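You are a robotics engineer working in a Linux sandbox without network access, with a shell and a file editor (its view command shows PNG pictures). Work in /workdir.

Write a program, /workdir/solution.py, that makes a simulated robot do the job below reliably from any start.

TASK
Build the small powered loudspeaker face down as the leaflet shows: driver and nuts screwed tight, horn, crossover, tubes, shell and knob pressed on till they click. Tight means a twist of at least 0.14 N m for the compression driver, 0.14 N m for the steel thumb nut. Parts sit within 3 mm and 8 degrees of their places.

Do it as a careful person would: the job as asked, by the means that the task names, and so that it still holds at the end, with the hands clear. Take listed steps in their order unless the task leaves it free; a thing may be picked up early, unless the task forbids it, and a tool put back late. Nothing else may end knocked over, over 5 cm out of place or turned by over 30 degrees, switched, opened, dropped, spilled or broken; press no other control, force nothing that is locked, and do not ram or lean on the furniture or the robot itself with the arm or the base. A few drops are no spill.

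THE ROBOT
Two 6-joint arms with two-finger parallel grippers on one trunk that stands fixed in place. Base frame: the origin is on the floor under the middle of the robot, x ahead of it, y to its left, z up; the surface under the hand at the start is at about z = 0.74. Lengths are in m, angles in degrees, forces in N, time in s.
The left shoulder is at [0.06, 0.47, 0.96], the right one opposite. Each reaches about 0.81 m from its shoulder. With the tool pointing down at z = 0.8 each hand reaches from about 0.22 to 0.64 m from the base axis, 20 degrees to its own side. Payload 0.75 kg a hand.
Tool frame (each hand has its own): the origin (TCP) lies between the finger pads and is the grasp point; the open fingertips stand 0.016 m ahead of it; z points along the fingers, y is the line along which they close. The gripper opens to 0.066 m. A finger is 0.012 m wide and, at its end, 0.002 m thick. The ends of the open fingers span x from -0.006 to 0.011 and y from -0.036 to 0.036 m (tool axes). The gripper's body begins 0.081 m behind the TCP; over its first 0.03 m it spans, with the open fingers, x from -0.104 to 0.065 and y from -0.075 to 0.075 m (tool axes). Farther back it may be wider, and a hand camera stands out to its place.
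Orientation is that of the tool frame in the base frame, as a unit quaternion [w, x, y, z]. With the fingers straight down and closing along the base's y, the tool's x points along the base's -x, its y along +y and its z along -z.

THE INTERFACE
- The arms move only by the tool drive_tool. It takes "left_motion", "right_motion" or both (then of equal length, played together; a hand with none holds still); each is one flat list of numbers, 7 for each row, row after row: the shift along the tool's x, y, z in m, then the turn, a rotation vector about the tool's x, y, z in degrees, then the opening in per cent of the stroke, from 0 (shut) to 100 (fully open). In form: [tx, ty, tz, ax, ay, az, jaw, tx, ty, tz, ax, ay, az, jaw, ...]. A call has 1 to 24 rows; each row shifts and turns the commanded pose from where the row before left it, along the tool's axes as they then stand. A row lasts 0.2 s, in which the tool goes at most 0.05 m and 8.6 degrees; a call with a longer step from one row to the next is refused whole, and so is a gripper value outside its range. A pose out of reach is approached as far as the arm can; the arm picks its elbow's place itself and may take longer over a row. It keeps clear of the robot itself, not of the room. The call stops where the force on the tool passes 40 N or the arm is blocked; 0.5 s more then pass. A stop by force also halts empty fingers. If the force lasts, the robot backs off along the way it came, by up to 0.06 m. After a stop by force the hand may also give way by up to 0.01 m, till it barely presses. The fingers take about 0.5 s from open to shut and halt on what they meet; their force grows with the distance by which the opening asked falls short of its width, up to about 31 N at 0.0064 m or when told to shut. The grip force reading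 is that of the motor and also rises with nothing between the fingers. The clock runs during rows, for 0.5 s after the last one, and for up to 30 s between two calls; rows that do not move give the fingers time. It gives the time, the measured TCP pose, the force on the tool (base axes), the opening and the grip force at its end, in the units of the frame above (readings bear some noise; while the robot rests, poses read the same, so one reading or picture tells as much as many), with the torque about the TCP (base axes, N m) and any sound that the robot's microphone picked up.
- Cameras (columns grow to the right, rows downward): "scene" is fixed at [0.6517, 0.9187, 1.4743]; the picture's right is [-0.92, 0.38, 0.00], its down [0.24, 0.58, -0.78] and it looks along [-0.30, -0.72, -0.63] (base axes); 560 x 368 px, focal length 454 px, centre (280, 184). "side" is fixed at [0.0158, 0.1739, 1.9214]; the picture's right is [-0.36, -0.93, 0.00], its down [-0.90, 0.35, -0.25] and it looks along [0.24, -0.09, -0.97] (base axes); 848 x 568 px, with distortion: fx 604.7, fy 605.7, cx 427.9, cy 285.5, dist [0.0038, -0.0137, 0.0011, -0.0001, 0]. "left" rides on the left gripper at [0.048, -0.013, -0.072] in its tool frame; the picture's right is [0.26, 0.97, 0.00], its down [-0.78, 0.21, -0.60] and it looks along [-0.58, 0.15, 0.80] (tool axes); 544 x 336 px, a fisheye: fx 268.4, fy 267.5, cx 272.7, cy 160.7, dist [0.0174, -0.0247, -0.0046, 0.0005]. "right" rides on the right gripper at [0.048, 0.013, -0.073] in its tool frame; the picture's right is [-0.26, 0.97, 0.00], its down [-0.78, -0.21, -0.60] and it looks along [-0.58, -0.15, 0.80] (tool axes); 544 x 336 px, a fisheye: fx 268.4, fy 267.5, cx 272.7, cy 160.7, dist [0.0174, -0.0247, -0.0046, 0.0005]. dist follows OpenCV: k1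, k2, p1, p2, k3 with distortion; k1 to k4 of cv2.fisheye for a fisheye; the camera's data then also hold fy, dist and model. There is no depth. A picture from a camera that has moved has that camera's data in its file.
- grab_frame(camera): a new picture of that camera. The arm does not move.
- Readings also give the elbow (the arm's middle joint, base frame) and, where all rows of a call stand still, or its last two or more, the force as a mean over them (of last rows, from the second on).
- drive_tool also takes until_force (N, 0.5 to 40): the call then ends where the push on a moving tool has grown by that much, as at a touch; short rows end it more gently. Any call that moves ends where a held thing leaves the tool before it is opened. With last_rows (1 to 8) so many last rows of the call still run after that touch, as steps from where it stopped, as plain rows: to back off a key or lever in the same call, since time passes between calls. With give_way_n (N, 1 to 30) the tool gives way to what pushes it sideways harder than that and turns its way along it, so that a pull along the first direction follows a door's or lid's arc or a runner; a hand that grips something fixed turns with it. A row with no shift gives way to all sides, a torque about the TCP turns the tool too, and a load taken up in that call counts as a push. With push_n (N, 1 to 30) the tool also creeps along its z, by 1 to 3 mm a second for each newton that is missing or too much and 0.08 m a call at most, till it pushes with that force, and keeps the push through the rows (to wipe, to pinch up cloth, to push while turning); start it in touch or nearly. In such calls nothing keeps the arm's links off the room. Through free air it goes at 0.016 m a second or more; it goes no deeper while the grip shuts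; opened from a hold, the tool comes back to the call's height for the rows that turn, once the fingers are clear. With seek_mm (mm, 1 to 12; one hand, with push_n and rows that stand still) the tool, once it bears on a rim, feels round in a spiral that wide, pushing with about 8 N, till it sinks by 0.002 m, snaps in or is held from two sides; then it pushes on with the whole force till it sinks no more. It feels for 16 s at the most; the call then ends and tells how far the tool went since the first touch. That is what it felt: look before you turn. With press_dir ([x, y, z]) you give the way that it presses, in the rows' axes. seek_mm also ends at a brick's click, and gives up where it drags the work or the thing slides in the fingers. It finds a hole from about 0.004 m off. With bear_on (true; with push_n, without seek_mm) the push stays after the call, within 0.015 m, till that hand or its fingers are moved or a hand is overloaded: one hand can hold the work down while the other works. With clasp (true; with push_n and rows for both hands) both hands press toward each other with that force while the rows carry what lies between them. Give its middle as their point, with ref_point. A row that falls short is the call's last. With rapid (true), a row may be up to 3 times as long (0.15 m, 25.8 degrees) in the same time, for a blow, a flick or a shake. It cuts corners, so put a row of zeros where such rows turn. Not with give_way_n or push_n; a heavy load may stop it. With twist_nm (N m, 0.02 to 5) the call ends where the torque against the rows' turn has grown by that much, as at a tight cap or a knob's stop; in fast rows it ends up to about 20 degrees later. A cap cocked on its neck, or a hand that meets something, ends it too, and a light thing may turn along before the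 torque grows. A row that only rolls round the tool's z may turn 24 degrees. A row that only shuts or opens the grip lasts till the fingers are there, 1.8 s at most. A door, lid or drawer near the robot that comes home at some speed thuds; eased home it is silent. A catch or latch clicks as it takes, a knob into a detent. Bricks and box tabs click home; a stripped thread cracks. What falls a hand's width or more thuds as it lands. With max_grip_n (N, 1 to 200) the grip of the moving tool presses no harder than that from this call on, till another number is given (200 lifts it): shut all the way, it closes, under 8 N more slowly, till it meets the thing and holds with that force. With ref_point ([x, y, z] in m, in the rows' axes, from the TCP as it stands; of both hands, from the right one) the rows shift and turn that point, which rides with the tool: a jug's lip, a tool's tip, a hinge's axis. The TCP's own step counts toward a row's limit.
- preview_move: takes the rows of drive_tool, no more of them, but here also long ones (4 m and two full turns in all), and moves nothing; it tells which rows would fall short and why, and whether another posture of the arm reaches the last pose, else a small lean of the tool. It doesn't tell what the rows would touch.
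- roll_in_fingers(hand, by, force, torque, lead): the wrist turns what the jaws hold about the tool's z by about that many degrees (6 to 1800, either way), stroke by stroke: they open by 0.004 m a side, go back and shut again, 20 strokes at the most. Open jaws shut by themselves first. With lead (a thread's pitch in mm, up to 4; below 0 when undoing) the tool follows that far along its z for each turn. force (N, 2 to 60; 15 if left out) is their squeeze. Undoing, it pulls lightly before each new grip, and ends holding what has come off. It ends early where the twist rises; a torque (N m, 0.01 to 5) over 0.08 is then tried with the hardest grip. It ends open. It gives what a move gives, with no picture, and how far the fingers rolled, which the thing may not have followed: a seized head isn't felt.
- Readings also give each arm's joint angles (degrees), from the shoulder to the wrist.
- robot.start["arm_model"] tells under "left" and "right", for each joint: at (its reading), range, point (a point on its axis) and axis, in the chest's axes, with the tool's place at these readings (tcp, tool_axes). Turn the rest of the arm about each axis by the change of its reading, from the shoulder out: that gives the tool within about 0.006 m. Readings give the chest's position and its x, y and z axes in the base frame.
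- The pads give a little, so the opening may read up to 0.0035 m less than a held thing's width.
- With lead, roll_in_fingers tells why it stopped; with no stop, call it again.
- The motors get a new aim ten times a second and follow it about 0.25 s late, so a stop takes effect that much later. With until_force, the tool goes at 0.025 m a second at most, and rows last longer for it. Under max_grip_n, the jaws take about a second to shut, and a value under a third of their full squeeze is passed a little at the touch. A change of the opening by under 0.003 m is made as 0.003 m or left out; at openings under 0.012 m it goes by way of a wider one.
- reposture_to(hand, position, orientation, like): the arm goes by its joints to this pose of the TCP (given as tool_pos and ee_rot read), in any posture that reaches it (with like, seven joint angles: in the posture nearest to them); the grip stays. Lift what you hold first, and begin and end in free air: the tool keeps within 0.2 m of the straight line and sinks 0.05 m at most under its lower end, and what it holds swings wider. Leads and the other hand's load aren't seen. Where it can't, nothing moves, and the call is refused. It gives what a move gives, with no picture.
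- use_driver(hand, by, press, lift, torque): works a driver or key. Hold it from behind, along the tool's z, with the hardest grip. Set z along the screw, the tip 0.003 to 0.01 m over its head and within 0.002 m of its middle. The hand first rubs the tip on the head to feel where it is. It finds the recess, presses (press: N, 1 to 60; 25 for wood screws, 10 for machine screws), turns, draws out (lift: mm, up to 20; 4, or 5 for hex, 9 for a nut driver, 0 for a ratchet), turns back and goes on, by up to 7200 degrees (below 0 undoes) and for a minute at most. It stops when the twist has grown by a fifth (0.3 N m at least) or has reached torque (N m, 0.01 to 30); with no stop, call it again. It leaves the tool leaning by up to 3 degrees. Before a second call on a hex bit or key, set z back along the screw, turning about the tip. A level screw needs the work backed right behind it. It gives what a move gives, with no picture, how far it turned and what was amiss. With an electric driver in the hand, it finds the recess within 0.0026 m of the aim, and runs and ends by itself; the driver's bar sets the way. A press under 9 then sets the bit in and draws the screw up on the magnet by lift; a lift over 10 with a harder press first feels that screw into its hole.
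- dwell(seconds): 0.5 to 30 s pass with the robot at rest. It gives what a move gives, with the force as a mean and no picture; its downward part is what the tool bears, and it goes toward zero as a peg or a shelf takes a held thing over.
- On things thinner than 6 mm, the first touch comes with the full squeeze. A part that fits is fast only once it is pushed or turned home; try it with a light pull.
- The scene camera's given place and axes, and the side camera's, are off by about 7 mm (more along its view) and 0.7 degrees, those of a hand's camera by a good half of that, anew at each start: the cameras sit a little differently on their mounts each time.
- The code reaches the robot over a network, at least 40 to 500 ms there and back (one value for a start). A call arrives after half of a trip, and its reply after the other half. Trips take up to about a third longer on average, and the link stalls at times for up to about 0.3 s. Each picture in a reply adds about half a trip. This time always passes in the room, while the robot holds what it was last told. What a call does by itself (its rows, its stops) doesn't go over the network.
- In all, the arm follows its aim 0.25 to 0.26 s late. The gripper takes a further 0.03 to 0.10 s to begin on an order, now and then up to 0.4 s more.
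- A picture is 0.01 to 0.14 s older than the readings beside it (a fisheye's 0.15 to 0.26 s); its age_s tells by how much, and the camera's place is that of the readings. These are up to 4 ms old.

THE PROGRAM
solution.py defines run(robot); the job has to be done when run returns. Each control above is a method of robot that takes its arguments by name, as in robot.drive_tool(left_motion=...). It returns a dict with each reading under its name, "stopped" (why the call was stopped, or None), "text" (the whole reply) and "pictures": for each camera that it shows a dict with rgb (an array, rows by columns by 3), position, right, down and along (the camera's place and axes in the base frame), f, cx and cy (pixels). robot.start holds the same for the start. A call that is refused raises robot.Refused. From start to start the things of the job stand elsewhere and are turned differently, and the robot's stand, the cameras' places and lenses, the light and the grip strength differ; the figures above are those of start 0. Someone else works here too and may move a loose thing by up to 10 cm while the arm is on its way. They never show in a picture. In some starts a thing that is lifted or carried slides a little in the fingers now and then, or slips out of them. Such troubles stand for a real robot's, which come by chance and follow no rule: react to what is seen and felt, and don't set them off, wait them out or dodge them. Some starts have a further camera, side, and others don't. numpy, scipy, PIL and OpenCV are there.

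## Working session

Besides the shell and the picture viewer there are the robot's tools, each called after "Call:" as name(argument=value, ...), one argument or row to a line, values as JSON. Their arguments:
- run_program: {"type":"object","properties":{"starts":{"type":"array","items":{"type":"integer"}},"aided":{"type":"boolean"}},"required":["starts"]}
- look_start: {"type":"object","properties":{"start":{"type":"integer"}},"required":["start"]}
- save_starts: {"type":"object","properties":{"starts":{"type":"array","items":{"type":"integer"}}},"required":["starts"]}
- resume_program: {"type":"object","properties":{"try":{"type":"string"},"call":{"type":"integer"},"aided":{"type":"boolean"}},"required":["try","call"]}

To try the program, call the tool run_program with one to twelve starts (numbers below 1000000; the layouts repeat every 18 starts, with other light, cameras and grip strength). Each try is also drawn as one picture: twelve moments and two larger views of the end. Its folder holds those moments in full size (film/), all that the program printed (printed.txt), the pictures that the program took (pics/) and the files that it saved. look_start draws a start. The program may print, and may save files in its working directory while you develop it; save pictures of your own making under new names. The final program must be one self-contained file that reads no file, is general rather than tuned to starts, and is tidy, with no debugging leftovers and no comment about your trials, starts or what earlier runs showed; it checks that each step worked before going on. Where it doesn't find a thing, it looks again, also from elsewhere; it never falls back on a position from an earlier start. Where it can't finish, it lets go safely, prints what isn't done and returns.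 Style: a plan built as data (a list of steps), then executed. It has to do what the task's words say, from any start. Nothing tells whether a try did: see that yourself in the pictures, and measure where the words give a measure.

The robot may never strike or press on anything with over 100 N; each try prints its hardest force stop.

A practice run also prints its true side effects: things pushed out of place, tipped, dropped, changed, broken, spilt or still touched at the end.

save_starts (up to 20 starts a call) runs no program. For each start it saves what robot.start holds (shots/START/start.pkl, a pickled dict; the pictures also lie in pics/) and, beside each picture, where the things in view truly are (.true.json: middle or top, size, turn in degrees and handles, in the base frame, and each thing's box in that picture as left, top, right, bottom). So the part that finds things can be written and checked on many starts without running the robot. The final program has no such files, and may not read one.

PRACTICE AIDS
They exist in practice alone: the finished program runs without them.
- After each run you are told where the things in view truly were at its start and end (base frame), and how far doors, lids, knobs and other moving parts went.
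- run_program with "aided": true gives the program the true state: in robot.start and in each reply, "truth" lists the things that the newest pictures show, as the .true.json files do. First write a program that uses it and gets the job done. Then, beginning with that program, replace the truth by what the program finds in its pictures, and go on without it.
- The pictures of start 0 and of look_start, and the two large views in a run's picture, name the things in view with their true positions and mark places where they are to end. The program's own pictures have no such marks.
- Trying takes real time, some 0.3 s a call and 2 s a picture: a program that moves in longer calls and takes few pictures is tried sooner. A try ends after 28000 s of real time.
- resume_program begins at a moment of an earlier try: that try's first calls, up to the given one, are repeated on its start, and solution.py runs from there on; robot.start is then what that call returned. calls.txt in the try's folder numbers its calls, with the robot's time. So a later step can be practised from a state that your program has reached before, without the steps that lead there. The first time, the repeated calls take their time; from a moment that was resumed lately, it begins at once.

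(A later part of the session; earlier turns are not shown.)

View /workdir/view/a.png

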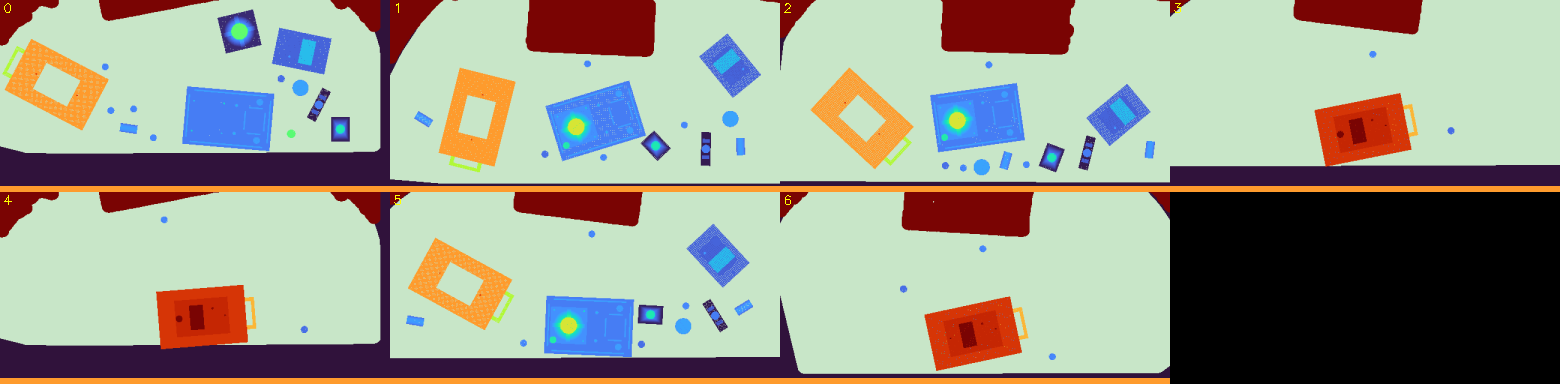

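```bash
cd /workdir && ls && wc -l solution.py src/*.py && cmp solution.py old/solution_025.py && echo same; cat /tmp/fz_a.txt | tail -120; df -h /workdir | tail -1; ps aux | grep fz.py | head
```

```text
dev
old
pics
runs
shots
solution.py
src
start0
view
  2550 solution.py
    84 src/a_geometry.py
   151 src/b_shapes.py
    83 src/c_parts.py
   251 src/d_vision.py
   101 src/e_kinematics.py
    83 src/f_belief.py
   223 src/g_arm.py
   123 src/h_eyes.py
    80 src/i_room.py
   163 src/ia_survey.py
   440 src/j_planner.py
    55 src/k_plan.py
   263 src/l_mover.py
   435 src/m_worker.py
  5085 total
same
1001 11 ok 25s | nutR0/0> nutL0/0> ~bafL0/0 wooR32/32 nutL8/8 (l320) nutL8/8 (l329) [move crossover (364.9,-362.3,740.0) yaw -120.2 tilt 0.0] croR8/8 horR0/0 driR8/8 (r319) tubR2/2> tubR42/48 tubR48/42> tubR42/48 tubR42/48 tubR48/42> tubR42/48 sheL0/0 ampR16/16 [move nut (351.7,234.6,740.0) yaw 166.1 tilt 0.0] nutL16/16 (l319) nutR0/0 (r319) knoR16/16
1000 10 ok 37s | tubR2/2> nutL0/0> nutL8/8> nutR0/0> knoL0/0> ~bafL0/0 wooR32/32 nutL0/0 (l330) nutL0/0 (l189) croR8/8 horR0/0 driR8/8 (r329) tubR50/40> tubR16/16 tubL40/50> tubL2/2> tubL50/40 [move tube (289.6,-76.8,753.3) yaw 130.6 tilt 90.0] tubR2/2> tubR42/48 nutL8/8> [move shell (405.7,473.4,740.0) yaw -21.4 tilt 0.0] [drop shell (400.2,463.3,740.0) yaw -22.0 tilt 0.0] sheL0/0 ampR24/24 nutL8/8 (l320) nutR8/8 (r329) knoL8/8
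1002 12 ok 29s | horR0/0> driR16/16> [move tube (324.0,-108.3,753.3) yaw -126.4 tilt 90.0] tubR2/2> [drop nut (261.4,24.9,740.0) yaw -72.1 tilt 0.0] ~bafL0/0 wooR16/16 nutL0/0 (l110) nutR8/8 (r109) [move crossover (279.6,-262.1,740.0) yaw -13.6 tilt 0.0] croR0/0 horR0/0 driR0/0 (r320) tubR50/40 tubR42/48> tubR0/0 tubR48/42> tubR42/48> tubR0/0 nutL0/0> sheL0/0 ampR8/8 nutL16/16 (l329) nutR8/8 (r320) knoR0/0
1004 14 ok 25s | wooR8/8> horR0/0> tubL18/18> nutR8/8> ~bafL16/16 wooR0/0 nutL0/0 (l329) nutR8/8 (r199) croR0/0 horR0/0 [move driver (374.0,102.0,740.0) yaw -78.6 tilt 0.0] driR24/24 (r320) tubR2/2> [drop tube (374.4,-403.4,753.3) yaw -64.2 tilt 90.0] tubR50/40 tubR48/42> tubR50/40 tubL42/48 tubR48/42> tubR50/40 [move nut (356.3,118.6,740.0) yaw 21.0 tilt 0.0] nutL0/0> knoR0/0> sheL24/24 ampR0/0 nutL24/24 (r319) nutR16/16 (r320) knoR8/8
1003 13 ok 42s | [move horn (294.0,-163.2,740.0) yaw 61.2 tilt 0.0] tubL2/2> knoL0/0> ~bafL0/0 [move woofer (469.9,-181.7,740.0) yaw -5.8 tilt 0.0] wooR24/24 nutL0/0 (l320) nutL0/0 (l319) croR8/8 horR0/0 driR0/0 (r319) tubL50/40 tubL40/50> tubL2/2> tubL50/40 tubR2/2> [drop tube (253.2,-301.2,753.3) yaw -113.8 tilt 90.0] tubR42/48 tubR48/42> tubR42/48 nutL8/8> nutR0/0> sheL8/8 ampR16/16 nutL8/8 (l330) nutR0/0 (r329) knoL8/8
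1006 16 ok 24s | horR0/0> nutL0/0> [move nut (311.1,56.8,740.0) yaw -175.9 tilt 0.0] nutL0/0> [move nut (360.0,145.1,740.0) yaw -26.5 tilt 0.0] nutL0/0> nutR0/0> knoL0/0> ~bafL0/0 wooR32/32 nutL0/0 (l260) nutL8/8 (l319) croR0/0 horR0/0 driR0/0 (r319) [drop tube (408.0,-442.0,753.3) yaw -71.1 tilt 90.0] tubR50/40 tubR48/42> tubR50/40 tubR42/48> tubR0/0 tubR48/42> tubR42/48 sheL0/0 ampR16/16 nutL0/0 (l319) nutR0/0 (r319) knoL16/16
1005 15 ok 26s | tubR2/2> [move nut (322.7,211.5,740.0) yaw -123.6 tilt 0.0] nutL0/0> nutL24/24> nutR0/0> knoL0/0> ~bafL0/0 wooR24/24 nutL0/0 (l250) nutL0/0 (l319) croR8/8 horR0/0 driR0/0 (r329) tubR50/40 tubR42/48> tubR0/0 tubR0/0> tubR48/42> [move tube (390.8,-222.9,753.3) yaw -58.9 tilt 90.0] tubR42/48> tubR0/0 sheL0/0 ampR16/16 nutL0/0 (l330) nutR0/0 (r329) knoL0/0
1007 17 FAIL woofer: there is no way to bring the woofer 16s | horR0/0> tubL2/2> tubR42/48> [move nut (388.5,137.7,740.0) yaw 87.8 tilt 0.0] nutL0/0> ~bafL8/8 !there is no way to bring the woofer! !there is no way to bring the woofer!
1008 0 ok 35s | tubR2/2> nutL0/0> [drop knob (324.0,-131.0,757.0) yaw 0.0 tilt 180.0] ~bafL0/0 wooR32/32 [move nut (286.9,203.3,740.0) yaw 52.5 tilt 0.0] nutL0/0 (l330) nutL0/0 (l329) croR8/8 horR0/0 driR0/0 (r319) tubR2/2> tubR50/40> tubR16/16 tubR48/42> tubR42/48> tubR16/16 tubR42/48 nutR0/0> [move knob (381.2,-164.9,757.0) yaw 0.0 tilt 180.0] knoR48/42> sheL0/0 ampR16/16 nutL8/8 (l320) nutR8/8 (r319) knoR42/48
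1009 1 FAIL second woofer nut: there is no way to bring the nut 25s | tubL2/2> ~bafL8/8 wooR24/24 nutL16/16 (l330) !there is no way to bring the nut! !there is no way to bring the nut!
1010 2 ok 25s | horR0/0> nutL0/0> nutL0/0> nutR0/0> ~bafL8/8 wooR24/24 nutL0/0 (l330) nutL8/8 (l329) croR8/8 horR8/8 driR8/8 (r329) tubR2/2> tubR42/48> tubR16/16 tubL48/42> [move tube (373.8,587.5,753.3) yaw 78.9 tilt 90.0] tubL42/42> [drop tube (288.2,537.5,753.3) yaw 90.8 tilt 90.0] tubL42/48 tubR42/48 sheL8/8 ampR16/16 [move nut (266.3,295.5,740.0) yaw 30.5 tilt 0.0] nutL0/0 (l319) nutR16/16 (r329) knoR24/24
1011 3 ok 35s | horR0/0> tubR6/6> nutL0/0> nutL8/8> knoR16/16> ~bafL0/0 wooR16/16 nutL0/0 (l330) nutL8/8 (l319) croR8/8 horR0/0 [move driver (356.8,-231.6,740.0) yaw -75.6 tilt 0.0] driR0/0 (r329) tubR42/48> tubR8/8 tubR48/42> tubR42/48> tubR8/8 tubR42/48 nutL0/0> [drop nut (322.3,180.1,750.5) yaw -63.1 tilt 90.0] nutL2/2> sheL16/16 ampR16/16 nutL8/8 (l329) nutL42/48 (r319) knoR16/16
1012 4 ok 21s | wooR8/8> horR0/0> driR16/16> tubR2/2> nutR0/0> ~bafL0/0 wooR8/8 nutL0/0 (l270) nutL16/16 (r309) croR0/0 horR0/0 [drop driver (557.5,-182.3,740.0) yaw -108.8 tilt 0.0] driR8/8 (r320) tubR50/40 tubR48/42> tubR50/40 tubR42/48 tubR48/42> tubR42/48 sheL8/8 ampR8/8 nutL0/0 (l329) [move nut (418.9,-251.9,740.0) yaw -76.6 tilt 0.0] nutR16/16 (r320) knoL24/24
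1013 5 ok 24s | wooR48/48> horR0/0> [move driver (494.5,-202.9,740.0) yaw -30.9 tilt 0.0] driR0/0> tubR10/10> nutR8/8> [drop nut (411.0,17.9,750.5) yaw 104.7 tilt 90.0] nutL2/2> nutL0/0> nutL0/0> knoR0/0> ~bafL16/16 wooR8/8 nutL8/8 (l289) nutL42/48> nutR24/24 (r129) croR0/0 horR0/0 driR0/0 (r330) tubR42/48 tubR48/42> tubR50/40 [move tube (450.9,-363.2,753.3) yaw -77.9 tilt 90.0] tubR50/40 tubR40/50> tubR50/40 sheL32/32 ampR24/24> ampR0/0 nutL24/24 (r319) nutR16/16 (r330) knoR0/0
1014 6 ok 21s | wooR8/8> horR0/0> [drop tube (322.4,-17.6,753.3) yaw 1.6 tilt 90.0] tubR2/2> nutR0/0> nutR16/16> ~bafL0/0 wooR16/16 nutL0/0 (l320) nutR8/8 (r319) croR0/0 horR0/0 driR16/16 (r320) tubR50/40 tubR40/50> tubR50/40 [move tube (407.1,-326.8,753.3) yaw -85.6 tilt 90.0] [move tube (408.9,-401.2,753.3) yaw -85.6 tilt 90.0] tubR50/40 tubR40/50> tubR50/40 sheL0/0 ampR16/16 nutL16/16 (l319) nutR16/16 (r320) knoL24/24
1016 8 FAIL second woofer nut: there is no way to bring the nut 21s | ~bafL0/0 wooR40/40 nutL0/0 (l320) !there is no way to bring the nut! !there is no way to bring the nut!
1015 7 ok 26s | wooR32/32> horR0/0> driL0/0> nutL0/0> [move nut (380.6,159.9,740.0) yaw 16.9 tilt 0.0] [move nut (419.5,209.9,740.0) yaw 16.9 tilt 0.0] [drop nut (434.1,219.1,740.0) yaw 72.8 tilt 0.0] nutL0/0> nutR0/0> ~bafL0/0 wooR24/24 nutL0/0 (l330) nutL8/8 (l319) croR8/8 horR0/0 driL24/24 (r319) tubR2/2> tubR42/48 tubR42/48> tubR0/0 sheL0/0 ampR8/8> ampR16/16 nutL0/0 (l319) nutR0/0 (r319) knoL16/16
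1017 9 ok 20s | wooR16/16> [move horn (483.4,-108.7,740.0) yaw -104.0 tilt 0.0] horR8/8> tubR2/2> nutL0/0> nutL0/0> nutR16/16> ~bafL0/0 wooR16/16 nutL0/0 (l330) [move nut (402.1,205.0,740.0) yaw 35.8 tilt 0.0] nutL16/16 (r319) croR0/0 horR8/8 driR0/0 (r330) tubR50/40 tubR42/48 tubR48/42> tubR42/48 sheL8/8 ampR8/8 nutL8/8 (l329) nutR0/0 (r330) knoR24/24
1018 10 ok 39s | tubR42/48> [move nut (385.6,-112.4,740.0) yaw -179.5 tilt 0.0] nutR0/0> nutL0/0> knoL0/0> ~bafL0/0 wooR32/32 nutL0/0 (l330) nutL0/0 (l329) croR8/8 horR0/0 driR0/0 (r319) tubR6/6> tubR50/40 tubR0/0 tubR40/50> tubR42/48> tubR0/0 nutL0/0> sheL0/0 ampR24/24 [move nut (300.3,252.7,740.0) yaw -90.5 tilt 0.0] nutL0/0 (l320) nutR8/8 (r319) knoL16/16
1019 11 ok 40s | nutL0/0> [drop nut (323.9,-116.8,750.5) yaw 16.6 tilt 90.0] driL0/0> nutL0/0> nutL0/0> nutL0/0> ~bafL8/8 wooR32/32 [move nut (302.0,353.5,740.0) yaw 179.2 tilt 0.0] nutL24/24 (l330) nutL0/0 (l320) croR8/8 horR0/0 driL8/8 (r319) tubR50/40 tubR42/48> tubR0/0 tubR0/0> [move tube (297.5,-198.2,795.1) yaw 0.0 tilt 180.0] tubR48/42> tubR42/48> tubR0/0 nutR2/2> sheL0/0 ampR24/24 nutR42/48 (l320) nutL8/8 (r319) knoR16/16
1020 12 ok 28s | horR0/0> [move tube (338.4,68.0,753.3) yaw -45.2 tilt 90.0] tubL6/6> tubL2/2> nutR0/0> nutL16/16> knoL8/8> ~bafL0/0 wooR32/32 [drop nut (324.3,277.4,750.5) yaw -25.0 tilt 90.0] nutL0/0 (l330) ~nutL0/0 nutL2/2> nutL42/48 (l319) croR8/8 horR0/0 driR0/0 (r319) tubL42/48 tubR48/42> tubR42/48 tubL42/48> [move tube (339.5,442.0,740.0) yaw -76.0 tilt 0.0] tubL16/16 sheL0/0 ampR16/16 nutL0/0 (l320) nutR0/0 (r329) knoL8/8
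1021 13 ok 39s | driR8/8> knoL0/0> ~bafL0/0 wooR32/32 nutL8/8 (l330) nutR8/8> nutL0/0 (l329) [move crossover (365.9,-405.6,740.0) yaw -103.8 tilt 0.0] [drop crossover (357.8,-401.6,740.0) yaw -87.4 tilt 0.0] croR16/16 horR0/0 driR8/8 (r329) ~tubR0/0 tubR10/10> tubR50/40 tubR48/42> tubR42/48 [move tube (237.3,-55.3,753.3) yaw 98.4 tilt 90.0] ~tubR15/15 tubR2/2> tubR42/48 tubR48/42> tubR2/2> tubR42/48 nutL8/8> sheL8/8 ampR24/24 nutL8/8 (l320) nutR8/8 (r329) knoL8/8
1022 14 FAIL second plate nut: there is no way to bring the nut 32s | driR8/8> tubR42/48> tubL2/2> ~bafL0/0 wooR32/32 [move nut (399.9,316.6,740.0) yaw -66.6 tilt 0.0] nutL0/0 (l330) nutL0/0 (l329) croR8/8 horR0/0 driR0/0 (r329) tubL50/40 tubR48/42> tubR50/40 tubR0/0 tubR40/50> tubR42/48> [drop tube (376.5,-408.5,753.3) yaw 115.9 tilt 90.0] tubR50/40 sheL0/0 ampR24/24 nutL0/0 (l320) [move nut (618.3,22.9,740.0) yaw 41.3 tilt 0.0] !there is no way to bring the nut! !there is no way to bring the nut!
1024 16 ok 31s | tubR2/2> nutL0/0> nutL0/0> [drop nut (344.2,158.9,762.0) yaw 0.0 tilt 180.0] nutL48/42> nutR0/0> ~bafL0/0 wooR32/32 nutL0/0 (l280) [move nut (417.4,694.0,750.5) yaw 121.5 tilt 90.0] nutL2/2> nutL42/48> nutL8/8 (l329) croR8/8 horR0/0 driR0/0 (r319) tubR2/2> tubR42/48 tubR50/40 tubR48/42> tubR42/48 nutL0/0> sheL0/0 ampR32/32 nutL8/8 (l319) nutR8/8 (r319) knoR16/16
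1023 15 ok 43s | tubR2/2> tubL6/6> nutL0/0> ~bafL0/0 wooR24/24 [drop nut (217.9,26.4,740.0) yaw 70.9 tilt 0.0] nutL24/24 (l330) nutL0/0 (l319) croR8/8 horR0/0 [move driver (312.7,-212.7,740.0) yaw 30.4 tilt 0.0] driR0/0 (r319) tubL42/48 tubR48/42> tubR42/48> tubR8/8 tubR42/48> tubR0/0 tubR40/50> tubR42/48 nutL24/24> nutR0/0> sheL0/0 ampR16/16 nutL0/0 (l320) nutR0/0 (r319) knoR16/16
1025 17 FAIL second plate nut: there is no way to bring the nut 35s | [move horn (438.6,-108.2,740.0) yaw 175.8 tilt 0.0] [drop horn (451.9,-103.1,740.0) yaw -168.7 tilt 0.0] horR0/0> tubL2/2> nutL0/0> nutL0/0> knoR0/0> ~bafL0/0 wooR32/32 nutL0/0 (l320) nutL0/0 (l319) croR8/8 horR0/0 driR0/0 (r319) [move tube (516.6,-269.7,753.3) yaw -160.0 tilt 90.0] tubR2/2> tubR50/40 tubL42/48> tubL16/16 tubR48/42> tubR42/48 sheL0/0 ampR16/16> ampR24/24 nutL0/0 (l319) !there is no way to bring the nut! !there is no way to bring the nut!
1026 0 ok 38s | wooR8/8> horR0/0> ~bafL8/8 wooR8/8 nutL8/8 (l329) nutR24/24 (r159) croR0/0 horR0/0 [drop driver (346.7,-337.0,740.0) yaw -102.5 tilt 0.0] driR0/0 (r330) tubR14/14> tubR42/48 tubR40/50> tubR50/40 tubR42/48 tubR48/42> tubR42/48 knoR0/0> [move shell (399.7,477.0,740.0) yaw 125.8 tilt 0.0] sheL16/16 ampR0/0 [move nut (322.0,117.5,740.0) yaw -91.8 tilt 0.0] nutL16/16 (l329) nutL40/40 (r330) knoR16/16
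1027 1 ok 25s | nutL0/0> nutL0/0> knoL0/0> ~bafL0/0 wooR16/16 nutL0/0 (l320) nutL0/0 (l319) [move crossover (273.8,-429.8,740.0) yaw 90.9 tilt 0.0] [drop crossover (275.0,-446.9,740.0) yaw 88.9 tilt 0.0] croR8/8 horR0/0 [move driver (375.2,-270.2,740.0) yaw 172.0 tilt 0.0] driR0/0 (r319) ~tubR15/15 tubR10/10> tubR42/48> tubR16/16 tubR2/2> tubR50/40 tubR40/50> tubR50/40 sheL8/8 ampR16/16 nutL8/8 (l330) nutR0/0 (r319) knoL16/16
1028 2 ok 29s | horR0/0> driR16/16> nutL0/0> nutL0/0> knoL0/0> ~bafL0/0 wooR24/24 nutL0/0 (l310) nutL0/0 (l329) [drop crossover (365.4,-278.0,740.0) yaw 84.7 tilt 0.0] croR8/8 horR8/8 driR8/8 (r319) tubR42/48> [move tube (276.5,-316.4,740.0) yaw 15.5 tilt 0.0] [move tube (349.8,-464.9,753.3) yaw 45.1 tilt 90.0] tubR42/48> tubR16/16 tubR0/0 tubR40/50> tubR50/40 sheL8/8 ampR8/8> ampR16/16 nutL0/0 (l320) nutR16/16 (r319) knoL16/16
1029 3 ok 27s | horR0/0> driR16/16> tubR2/2> nutL0/0> [move nut (344.6,107.0,740.0) yaw -146.6 tilt 0.0] nutL0/0> nutR0/0> ~bafL0/0 wooR16/16 nutL0/0 (l330) nutL8/8 (l319) croR0/0 horR0/0 driR0/0 (r319) tubR2/2> tubR42/48 tubR48/42> [drop tube (487.4,-364.6,753.3) yaw 63.7 tilt 90.0] tubR2/2> tubR42/48 tubR42/48> tubR0/0 sheL8/8 ampR8/8 nutL0/0 (l329) nutR0/0 (r319) knoR8/8
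1030 4 ok 32s | wooR16/16> horR0/0> tubL2/2> nutR0/0> [move nut (317.7,150.8,740.0) yaw -110.4 tilt 0.0] nutL0/0> ~bafL8/8 wooR16/16 nutL0/0 (l320) [drop nut (298.7,296.6,750.5) yaw 129.1 tilt 90.0] nutL2/2> nutL42/48> nutL8/8 (l319) croR8/8 horR0/0 driR0/0 (r329) [move tube (302.9,506.4,753.3) yaw -80.7 tilt 90.0] tubR2/2> tubR42/48> tubR16/16 tubL48/42> tubL2/2> tubL42/48 tubL50/40 tubR40/50> tubR50/40 sheL16/16 ampR16/16 nutL0/0 (l329) nutR8/8 (r329) knoR24/24
1031 5 ok 22s | wooR48/48> horR0/0> [drop tube (480.7,-76.1,753.3) yaw -145.9 tilt 90.0] tubR2/2> nutL0/0> nutR8/8> [move nut (475.0,135.0,740.0) yaw -116.2 tilt 0.0] nutL0/0> nutL0/0> ~bafL16/16 wooR40/40 nutL0/0 (l330) nutL8/8 (l209) croR16/16 horR0/0 driR0/0 (r329) tubR42/48 tubR48/42> tubR42/48 tubR50/40 sheL0/0 [move amplifier (563.3,-293.3,740.0) yaw 143.3 tilt 0.0] ampR0/0> ampR24/24 nutL0/0 (l329) nutR8/8 (r319) knoR16/16
1032 6 ok 26s | horR0/0> tubL2/2> nutR0/0> nutL0/0> nutL0/0> knoR8/8> ~bafL0/0 wooR32/32 nutL0/0 (l160) nutL0/0 (l329) croR0/0 [move horn (411.6,-243.4,740.0) yaw 105.6 tilt 0.0] [move horn (408.6,-182.1,740.0) yaw 105.6 tilt 0.0] horR0/0 driR0/0 (l329) tubL50/40 tubR42/48> tubR0/0 tubR0/0> tubR48/42> tubR42/48> tubR0/0 sheL0/0 ampR16/16> ampR16/16 nutL0/0 (l330) nutR0/0 (l329) knoR8/8
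1033 7 ok 25s | wooR24/24> horR0/0> driR32/32> tubR2/2> [drop nut (405.7,-148.4,750.5) yaw 166.9 tilt 90.0] [move nut (364.9,-138.8,750.5) yaw 166.9 tilt 90.0] nutR6/6> nutL0/0> [move nut (401.8,-73.0,740.0) yaw 142.0 tilt 0.0] nutR0/0> knoL0/0> ~bafL0/0 wooR8/8 nutL0/0 (l280) nutR8/8 (r319) croR0/0 horR0/0 driR0/0 (r330) tubR6/6> tubR50/40 tubR42/48 sheL8/8 ampR8/8 nutR42/48 (l329) nutR0/0 (r330) knoL32/32
1035 9 ok 17s | wooR24/24> tubR2/2> nutL0/0> nutL8/8> knoR0/0> ~bafL0/0 wooR32/32 [move nut (386.6,404.6,740.0) yaw 121.2 tilt 0.0] nutL0/0 (l280) nutL8/8 (l329) croR8/8 horR0/0 [drop driver (442.9,-320.6,740.0) yaw 26.4 tilt 0.0] driR0/0 (r319) tubR50/40 tubR42/48 sheL0/0 ampR24/24 nutL0/0 (l319) nutR0/0 (r319) knoR16/16
1034 8 ok 28s | tubL2/2> ~bafL0/0 wooR32/32 nutL40/40 (l320) nutL24/24 (l319) croR8/8 [move horn (425.5,-205.9,740.0) yaw 107.7 tilt 0.0] horR0/0 driR0/0 (r319) [drop tube (575.7,467.8,753.3) yaw -167.0 tilt 90.0] tubL10/10> tubL42/48 tubR48/42> [move tube (494.4,-180.4,753.3) yaw 140.3 tilt 90.0] tubR2/2> tubR42/48> tubR8/8 tubR2/2> tubR42/48 tubR48/42> tubR42/48 nutL0/0> sheL0/0 ampR24/24 nutL0/0 (l320) nutR0/0 (r319) knoR16/16
1036 10 ok 33s | wooR0/0> horR0/0> driR8/8> tubR2/2> nutR32/32> nutL0/0> ~bafL0/0 wooR8/8 [drop nut (318.7,255.2,740.0) yaw -146.8 tilt 0.0] nutL0/0 (l330) nutL16/16 (r319) croR0/0 horR0/0 driR0/0 (r320) [move tube (257.4,186.9,753.3) yaw -133.9 tilt 90.0] tubL42/48> tubR8/8 tubR42/48> tubR0/0 tubR48/42> tubR50/40> [move tube (314.7,-433.8,740.0) yaw 15.0 tilt 0.0] tubR0/0 knoR0/0> sheL8/8 ampR8/8 nutL8/8 (l329) nutR0/0 (r320) knoR8/8
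1037 11 ok 30s | tubL2/2> ~bafL0/0 wooR32/32 nutL0/0 (l250) nutL16/16 (l319) croR8/8 [move horn (426.6,-217.0,740.0) yaw -163.7 tilt 0.0] horR0/0 driR0/0 (r319) [move tube (328.6,582.5,753.3) yaw -118.7 tilt 90.0] tubL42/48 tubR48/42> tubR42/48 tubR2/2> tubR42/48 nutL0/0> nutR0/0> sheL0/0 ampR16/16 nutL0/0 (l320) nutR0/0 (r319) knoR16/16
1038 12 ok 19s | nutL0/0> nutR0/0> nutL0/0> knoL0/0> ~bafL0/0 wooR24/24 nutL0/0 (l330) nutL0/0 (l319) croR8/8 horR0/0 [move driver (393.5,-180.7,740.0) yaw 93.2 tilt 0.0] [move driver (452.2,-166.9,740.0) yaw 93.2 tilt 0.0] driR0/0 (r319) tubR2/2> tubR50/40 tubR48/42> tubR42/48 [drop tube (324.2,-363.2,753.3) yaw 54.2 tilt 90.0] tubR42/48 tubR48/42> tubR42/48 sheL0/0 ampR16/16 nutL8/8 (l320) nutR8/8 (r319) knoL8/8
1039 13 ok 21s | horR0/0> nutL8/8> nutL0/0> nutR0/0> ~bafL8/8 wooR8/8 nutL0/0 (l160) nutR8/8 (l229) croR0/0 horR0/0 driR0/0 (r330) [move tube (234.6,-208.8,753.3) yaw 44.8 tilt 90.0] tubR6/6> [drop tube (299.9,-195.6,753.3) yaw -87.7 tilt 90.0] tubR2/2> tubR42/48 tubR48/42> tubR42/48 tubR42/48> tubR0/0 sheL0/0 ampR0/0 [move nut (224.1,304.6,740.0) yaw 164.4 tilt 0.0] nutL8/8 (l320) nutR16/16 (r320) knoR0/0
1040 14 FAIL second woofer nut: there is no way to bring the nut 18s | tubR6/6> tubL18/18> nutL0/0> nutL0/0> ~bafL0/0 wooR32/32 nutL0/0 (l320) !there is no way to bring the nut! !there is no way to bring the nut!
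1042 16 ok 24s | horR0/0> driL0/0> tubR6/6> nutL0/0> nutL0/0> [move knob (344.2,-32.6,740.0) yaw -156.5 tilt 0.0] knoR0/0> ~bafL0/0 wooR32/32 nutL0/0 (l320) nutR24/24 (l319) croR8/8 horR0/0 driL24/24 (r319) [move tube (389.1,-521.9,753.3) yaw 139.4 tilt 90.0] tubR50/40 tubR48/42> tubR50/40 tubR42/48 tubR48/42> tubR42/48 nutR0/0> [drop shell (497.3,480.4,740.0) yaw -80.2 tilt 0.0] sheL0/0 ampR16/16> ampR16/16 nutL0/0 (l319) nutR8/8 (r319) knoR8/8
1041 15 ok 36s | tubL2/2> nutR0/0> nutL0/0> nutL8/8> knoL0/0> ~bafL0/0 wooR24/24 nutL0/0 (l320) nutL0/0 (l319) croR8/8 [drop horn (336.1,-201.9,740.0) yaw 50.7 tilt 0.0] [move horn (393.7,-167.5,740.0) yaw 50.7 tilt 0.0] horR0/0 driR0/0 (r329) tubR2/2> tubR42/48> tubR8/8 tubR48/42> tubR42/48> tubR8/8 tubL42/48> tubL16/16 nutL8/8> sheL0/0 ampR16/16 nutL8/8 (l330) nutR0/0 (r329) knoL8/8
1043 17 ok 21s | wooR16/16> [move horn (474.3,-68.8,740.0) yaw 13.9 tilt 0.0] horR8/8> driR0/0> tubL2/2> nutL0/0> knoL0/0> ~bafL8/8 wooR8/8 nutL0/0 (l329) nutL24/24 (r329) croR0/0 horR0/0 driR0/0 (r330) tubR42/48 tubR48/42> tubR50/40 tubL42/48 tubR48/42> tubR42/48 sheL16/16 ampR16/16 nutL8/8 (l329) nutL40/40 (r330) knoL32/32
1044 0 FAIL first plate nut: there is no way to bring the nut 42s | tubL2/2> nutL0/0> nutR0/0> knoL0/0> ~bafL0/0 wooR32/32 [drop nut (296.7,266.4,750.5) yaw -125.9 tilt 90.0] nutL2/2> nutL42/48> nutL8/8 (l250) nutL8/8 (l319) [move crossover (409.2,-347.8,740.0) yaw 115.2 tilt 0.0] croR8/8 horR0/0 driR0/0 (r329) tubL50/40 tubR48/42> tubR50/40 tubR42/48> tubR0/0 tubR0/0> tubR48/42> tubR42/48> tubR0/0 sheL0/0 ampR24/24 !there is no way to bring the nut! !there is no way to bring the nut!
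1045 1 ok 28s | nutL0/0> nutL0/0> knoL0/0> ~bafL0/0 wooR24/24 nutL0/0 (l330) nutL0/0 (l319) croR8/8 horR0/0 [move driver (288.7,-249.9,740.0) yaw 14.7 tilt 0.0] driR0/0 (r319) ~tubR15/15 tubL26/26> tubL42/48 tubR48/42> tubR50/40 [drop tube (201.0,-134.4,753.3) yaw 18.0 tilt 90.0] tubR10/10> tubR42/48 tubR48/42> tubR42/48 sheL8/8 ampR16/16 nutL0/0 (l320) nutR16/16 (r319) knoL16/16
1046 2 ok 23s | horR0/0> tubL10/10> tubR2/2> [move nut (335.9,97.5,740.0) yaw -140.1 tilt 0.0] nutL8/8> nutR16/16> nutL0/0> ~bafL0/0 wooR16/16 nutL0/0 (l320) nutL8/8 (l319) croR0/0 [move horn (524.3,-245.4,740.0) yaw -164.8 tilt 0.0] horR0/0 driR0/0 (r329) tubL42/48 tubR42/48 sheL8/8 ampR8/8 nutL0/0 (l329) nutR8/8 (r319) knoR8/8
1047 3 ok 30s | nutR0/0> nutL0/0> [move knob (331.3,8.9,740.0) yaw 131.7 tilt 0.0] knoR0/0> ~bafL0/0 wooR16/16 nutL0/0 (l330) nutL8/8 (l329) croR0/0 horR0/0 driR0/0 (r320) tubR2/2> tubR42/48 tubR48/42> tubR50/40 tubR42/48> tubR0/0 tubR48/42> tubR50/40> [move tube (471.2,-410.1,740.0) yaw 15.1 tilt 0.0] tubR0/0 sheL0/0 ampR16/16 nutL8/8 (l330) nutR0/0 (r319) knoR8/8
1048 4 ok 28s | horR0/0> tubR42/48> [move tube (282.1,146.6,753.3) yaw -98.7 tilt 90.0] tubL2/2> nutR0/0> nutL0/0> knoR16/16> ~bafL0/0 wooR32/32 nutL0/0 (l320) nutL0/0 (l329) croR8/8 horR8/8 driR8/8 (r319) tubL50/40 tubL48/42> tubL2/2> tubL42/48 tubR0/0 sheL0/0 ~ampR24/24 [move amplifier (618.1,-233.1,740.0) yaw 132.4 tilt 0.0] ampR16/16> ampR16/16 nutL0/0 (l330) nutR8/8 (r319) knoR16/16
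1049 5 ok 23s | wooR32/32> [move horn (389.2,79.9,740.0) yaw 166.3 tilt 0.0] horR24/24> driR0/0> tubR2/2> nutL0/0> nutR8/8> knoR0/0> ~bafL16/16 wooR24/24 [move nut (400.6,271.9,740.0) yaw 154.5 tilt 0.0] nutL8/8 (r329) nutL0/0> nutR24/24 (r169) croR0/0 horR0/0 driR0/0 (r330) [drop tube (369.9,-293.3,753.3) yaw -52.3 tilt 90.0] tubR2/2> tubR42/48 tubR50/40 tubR48/42> tubR50/40 sheL32/32 ampR0/0 nutL24/24 (r319) nutR16/16 (r330) knoR0/0
/dev/vda        252G   26G   56G  32% /
agent    12674  0.0  0.0   4320  2604 ?        S    12:29   0:00 grep fz.py
```

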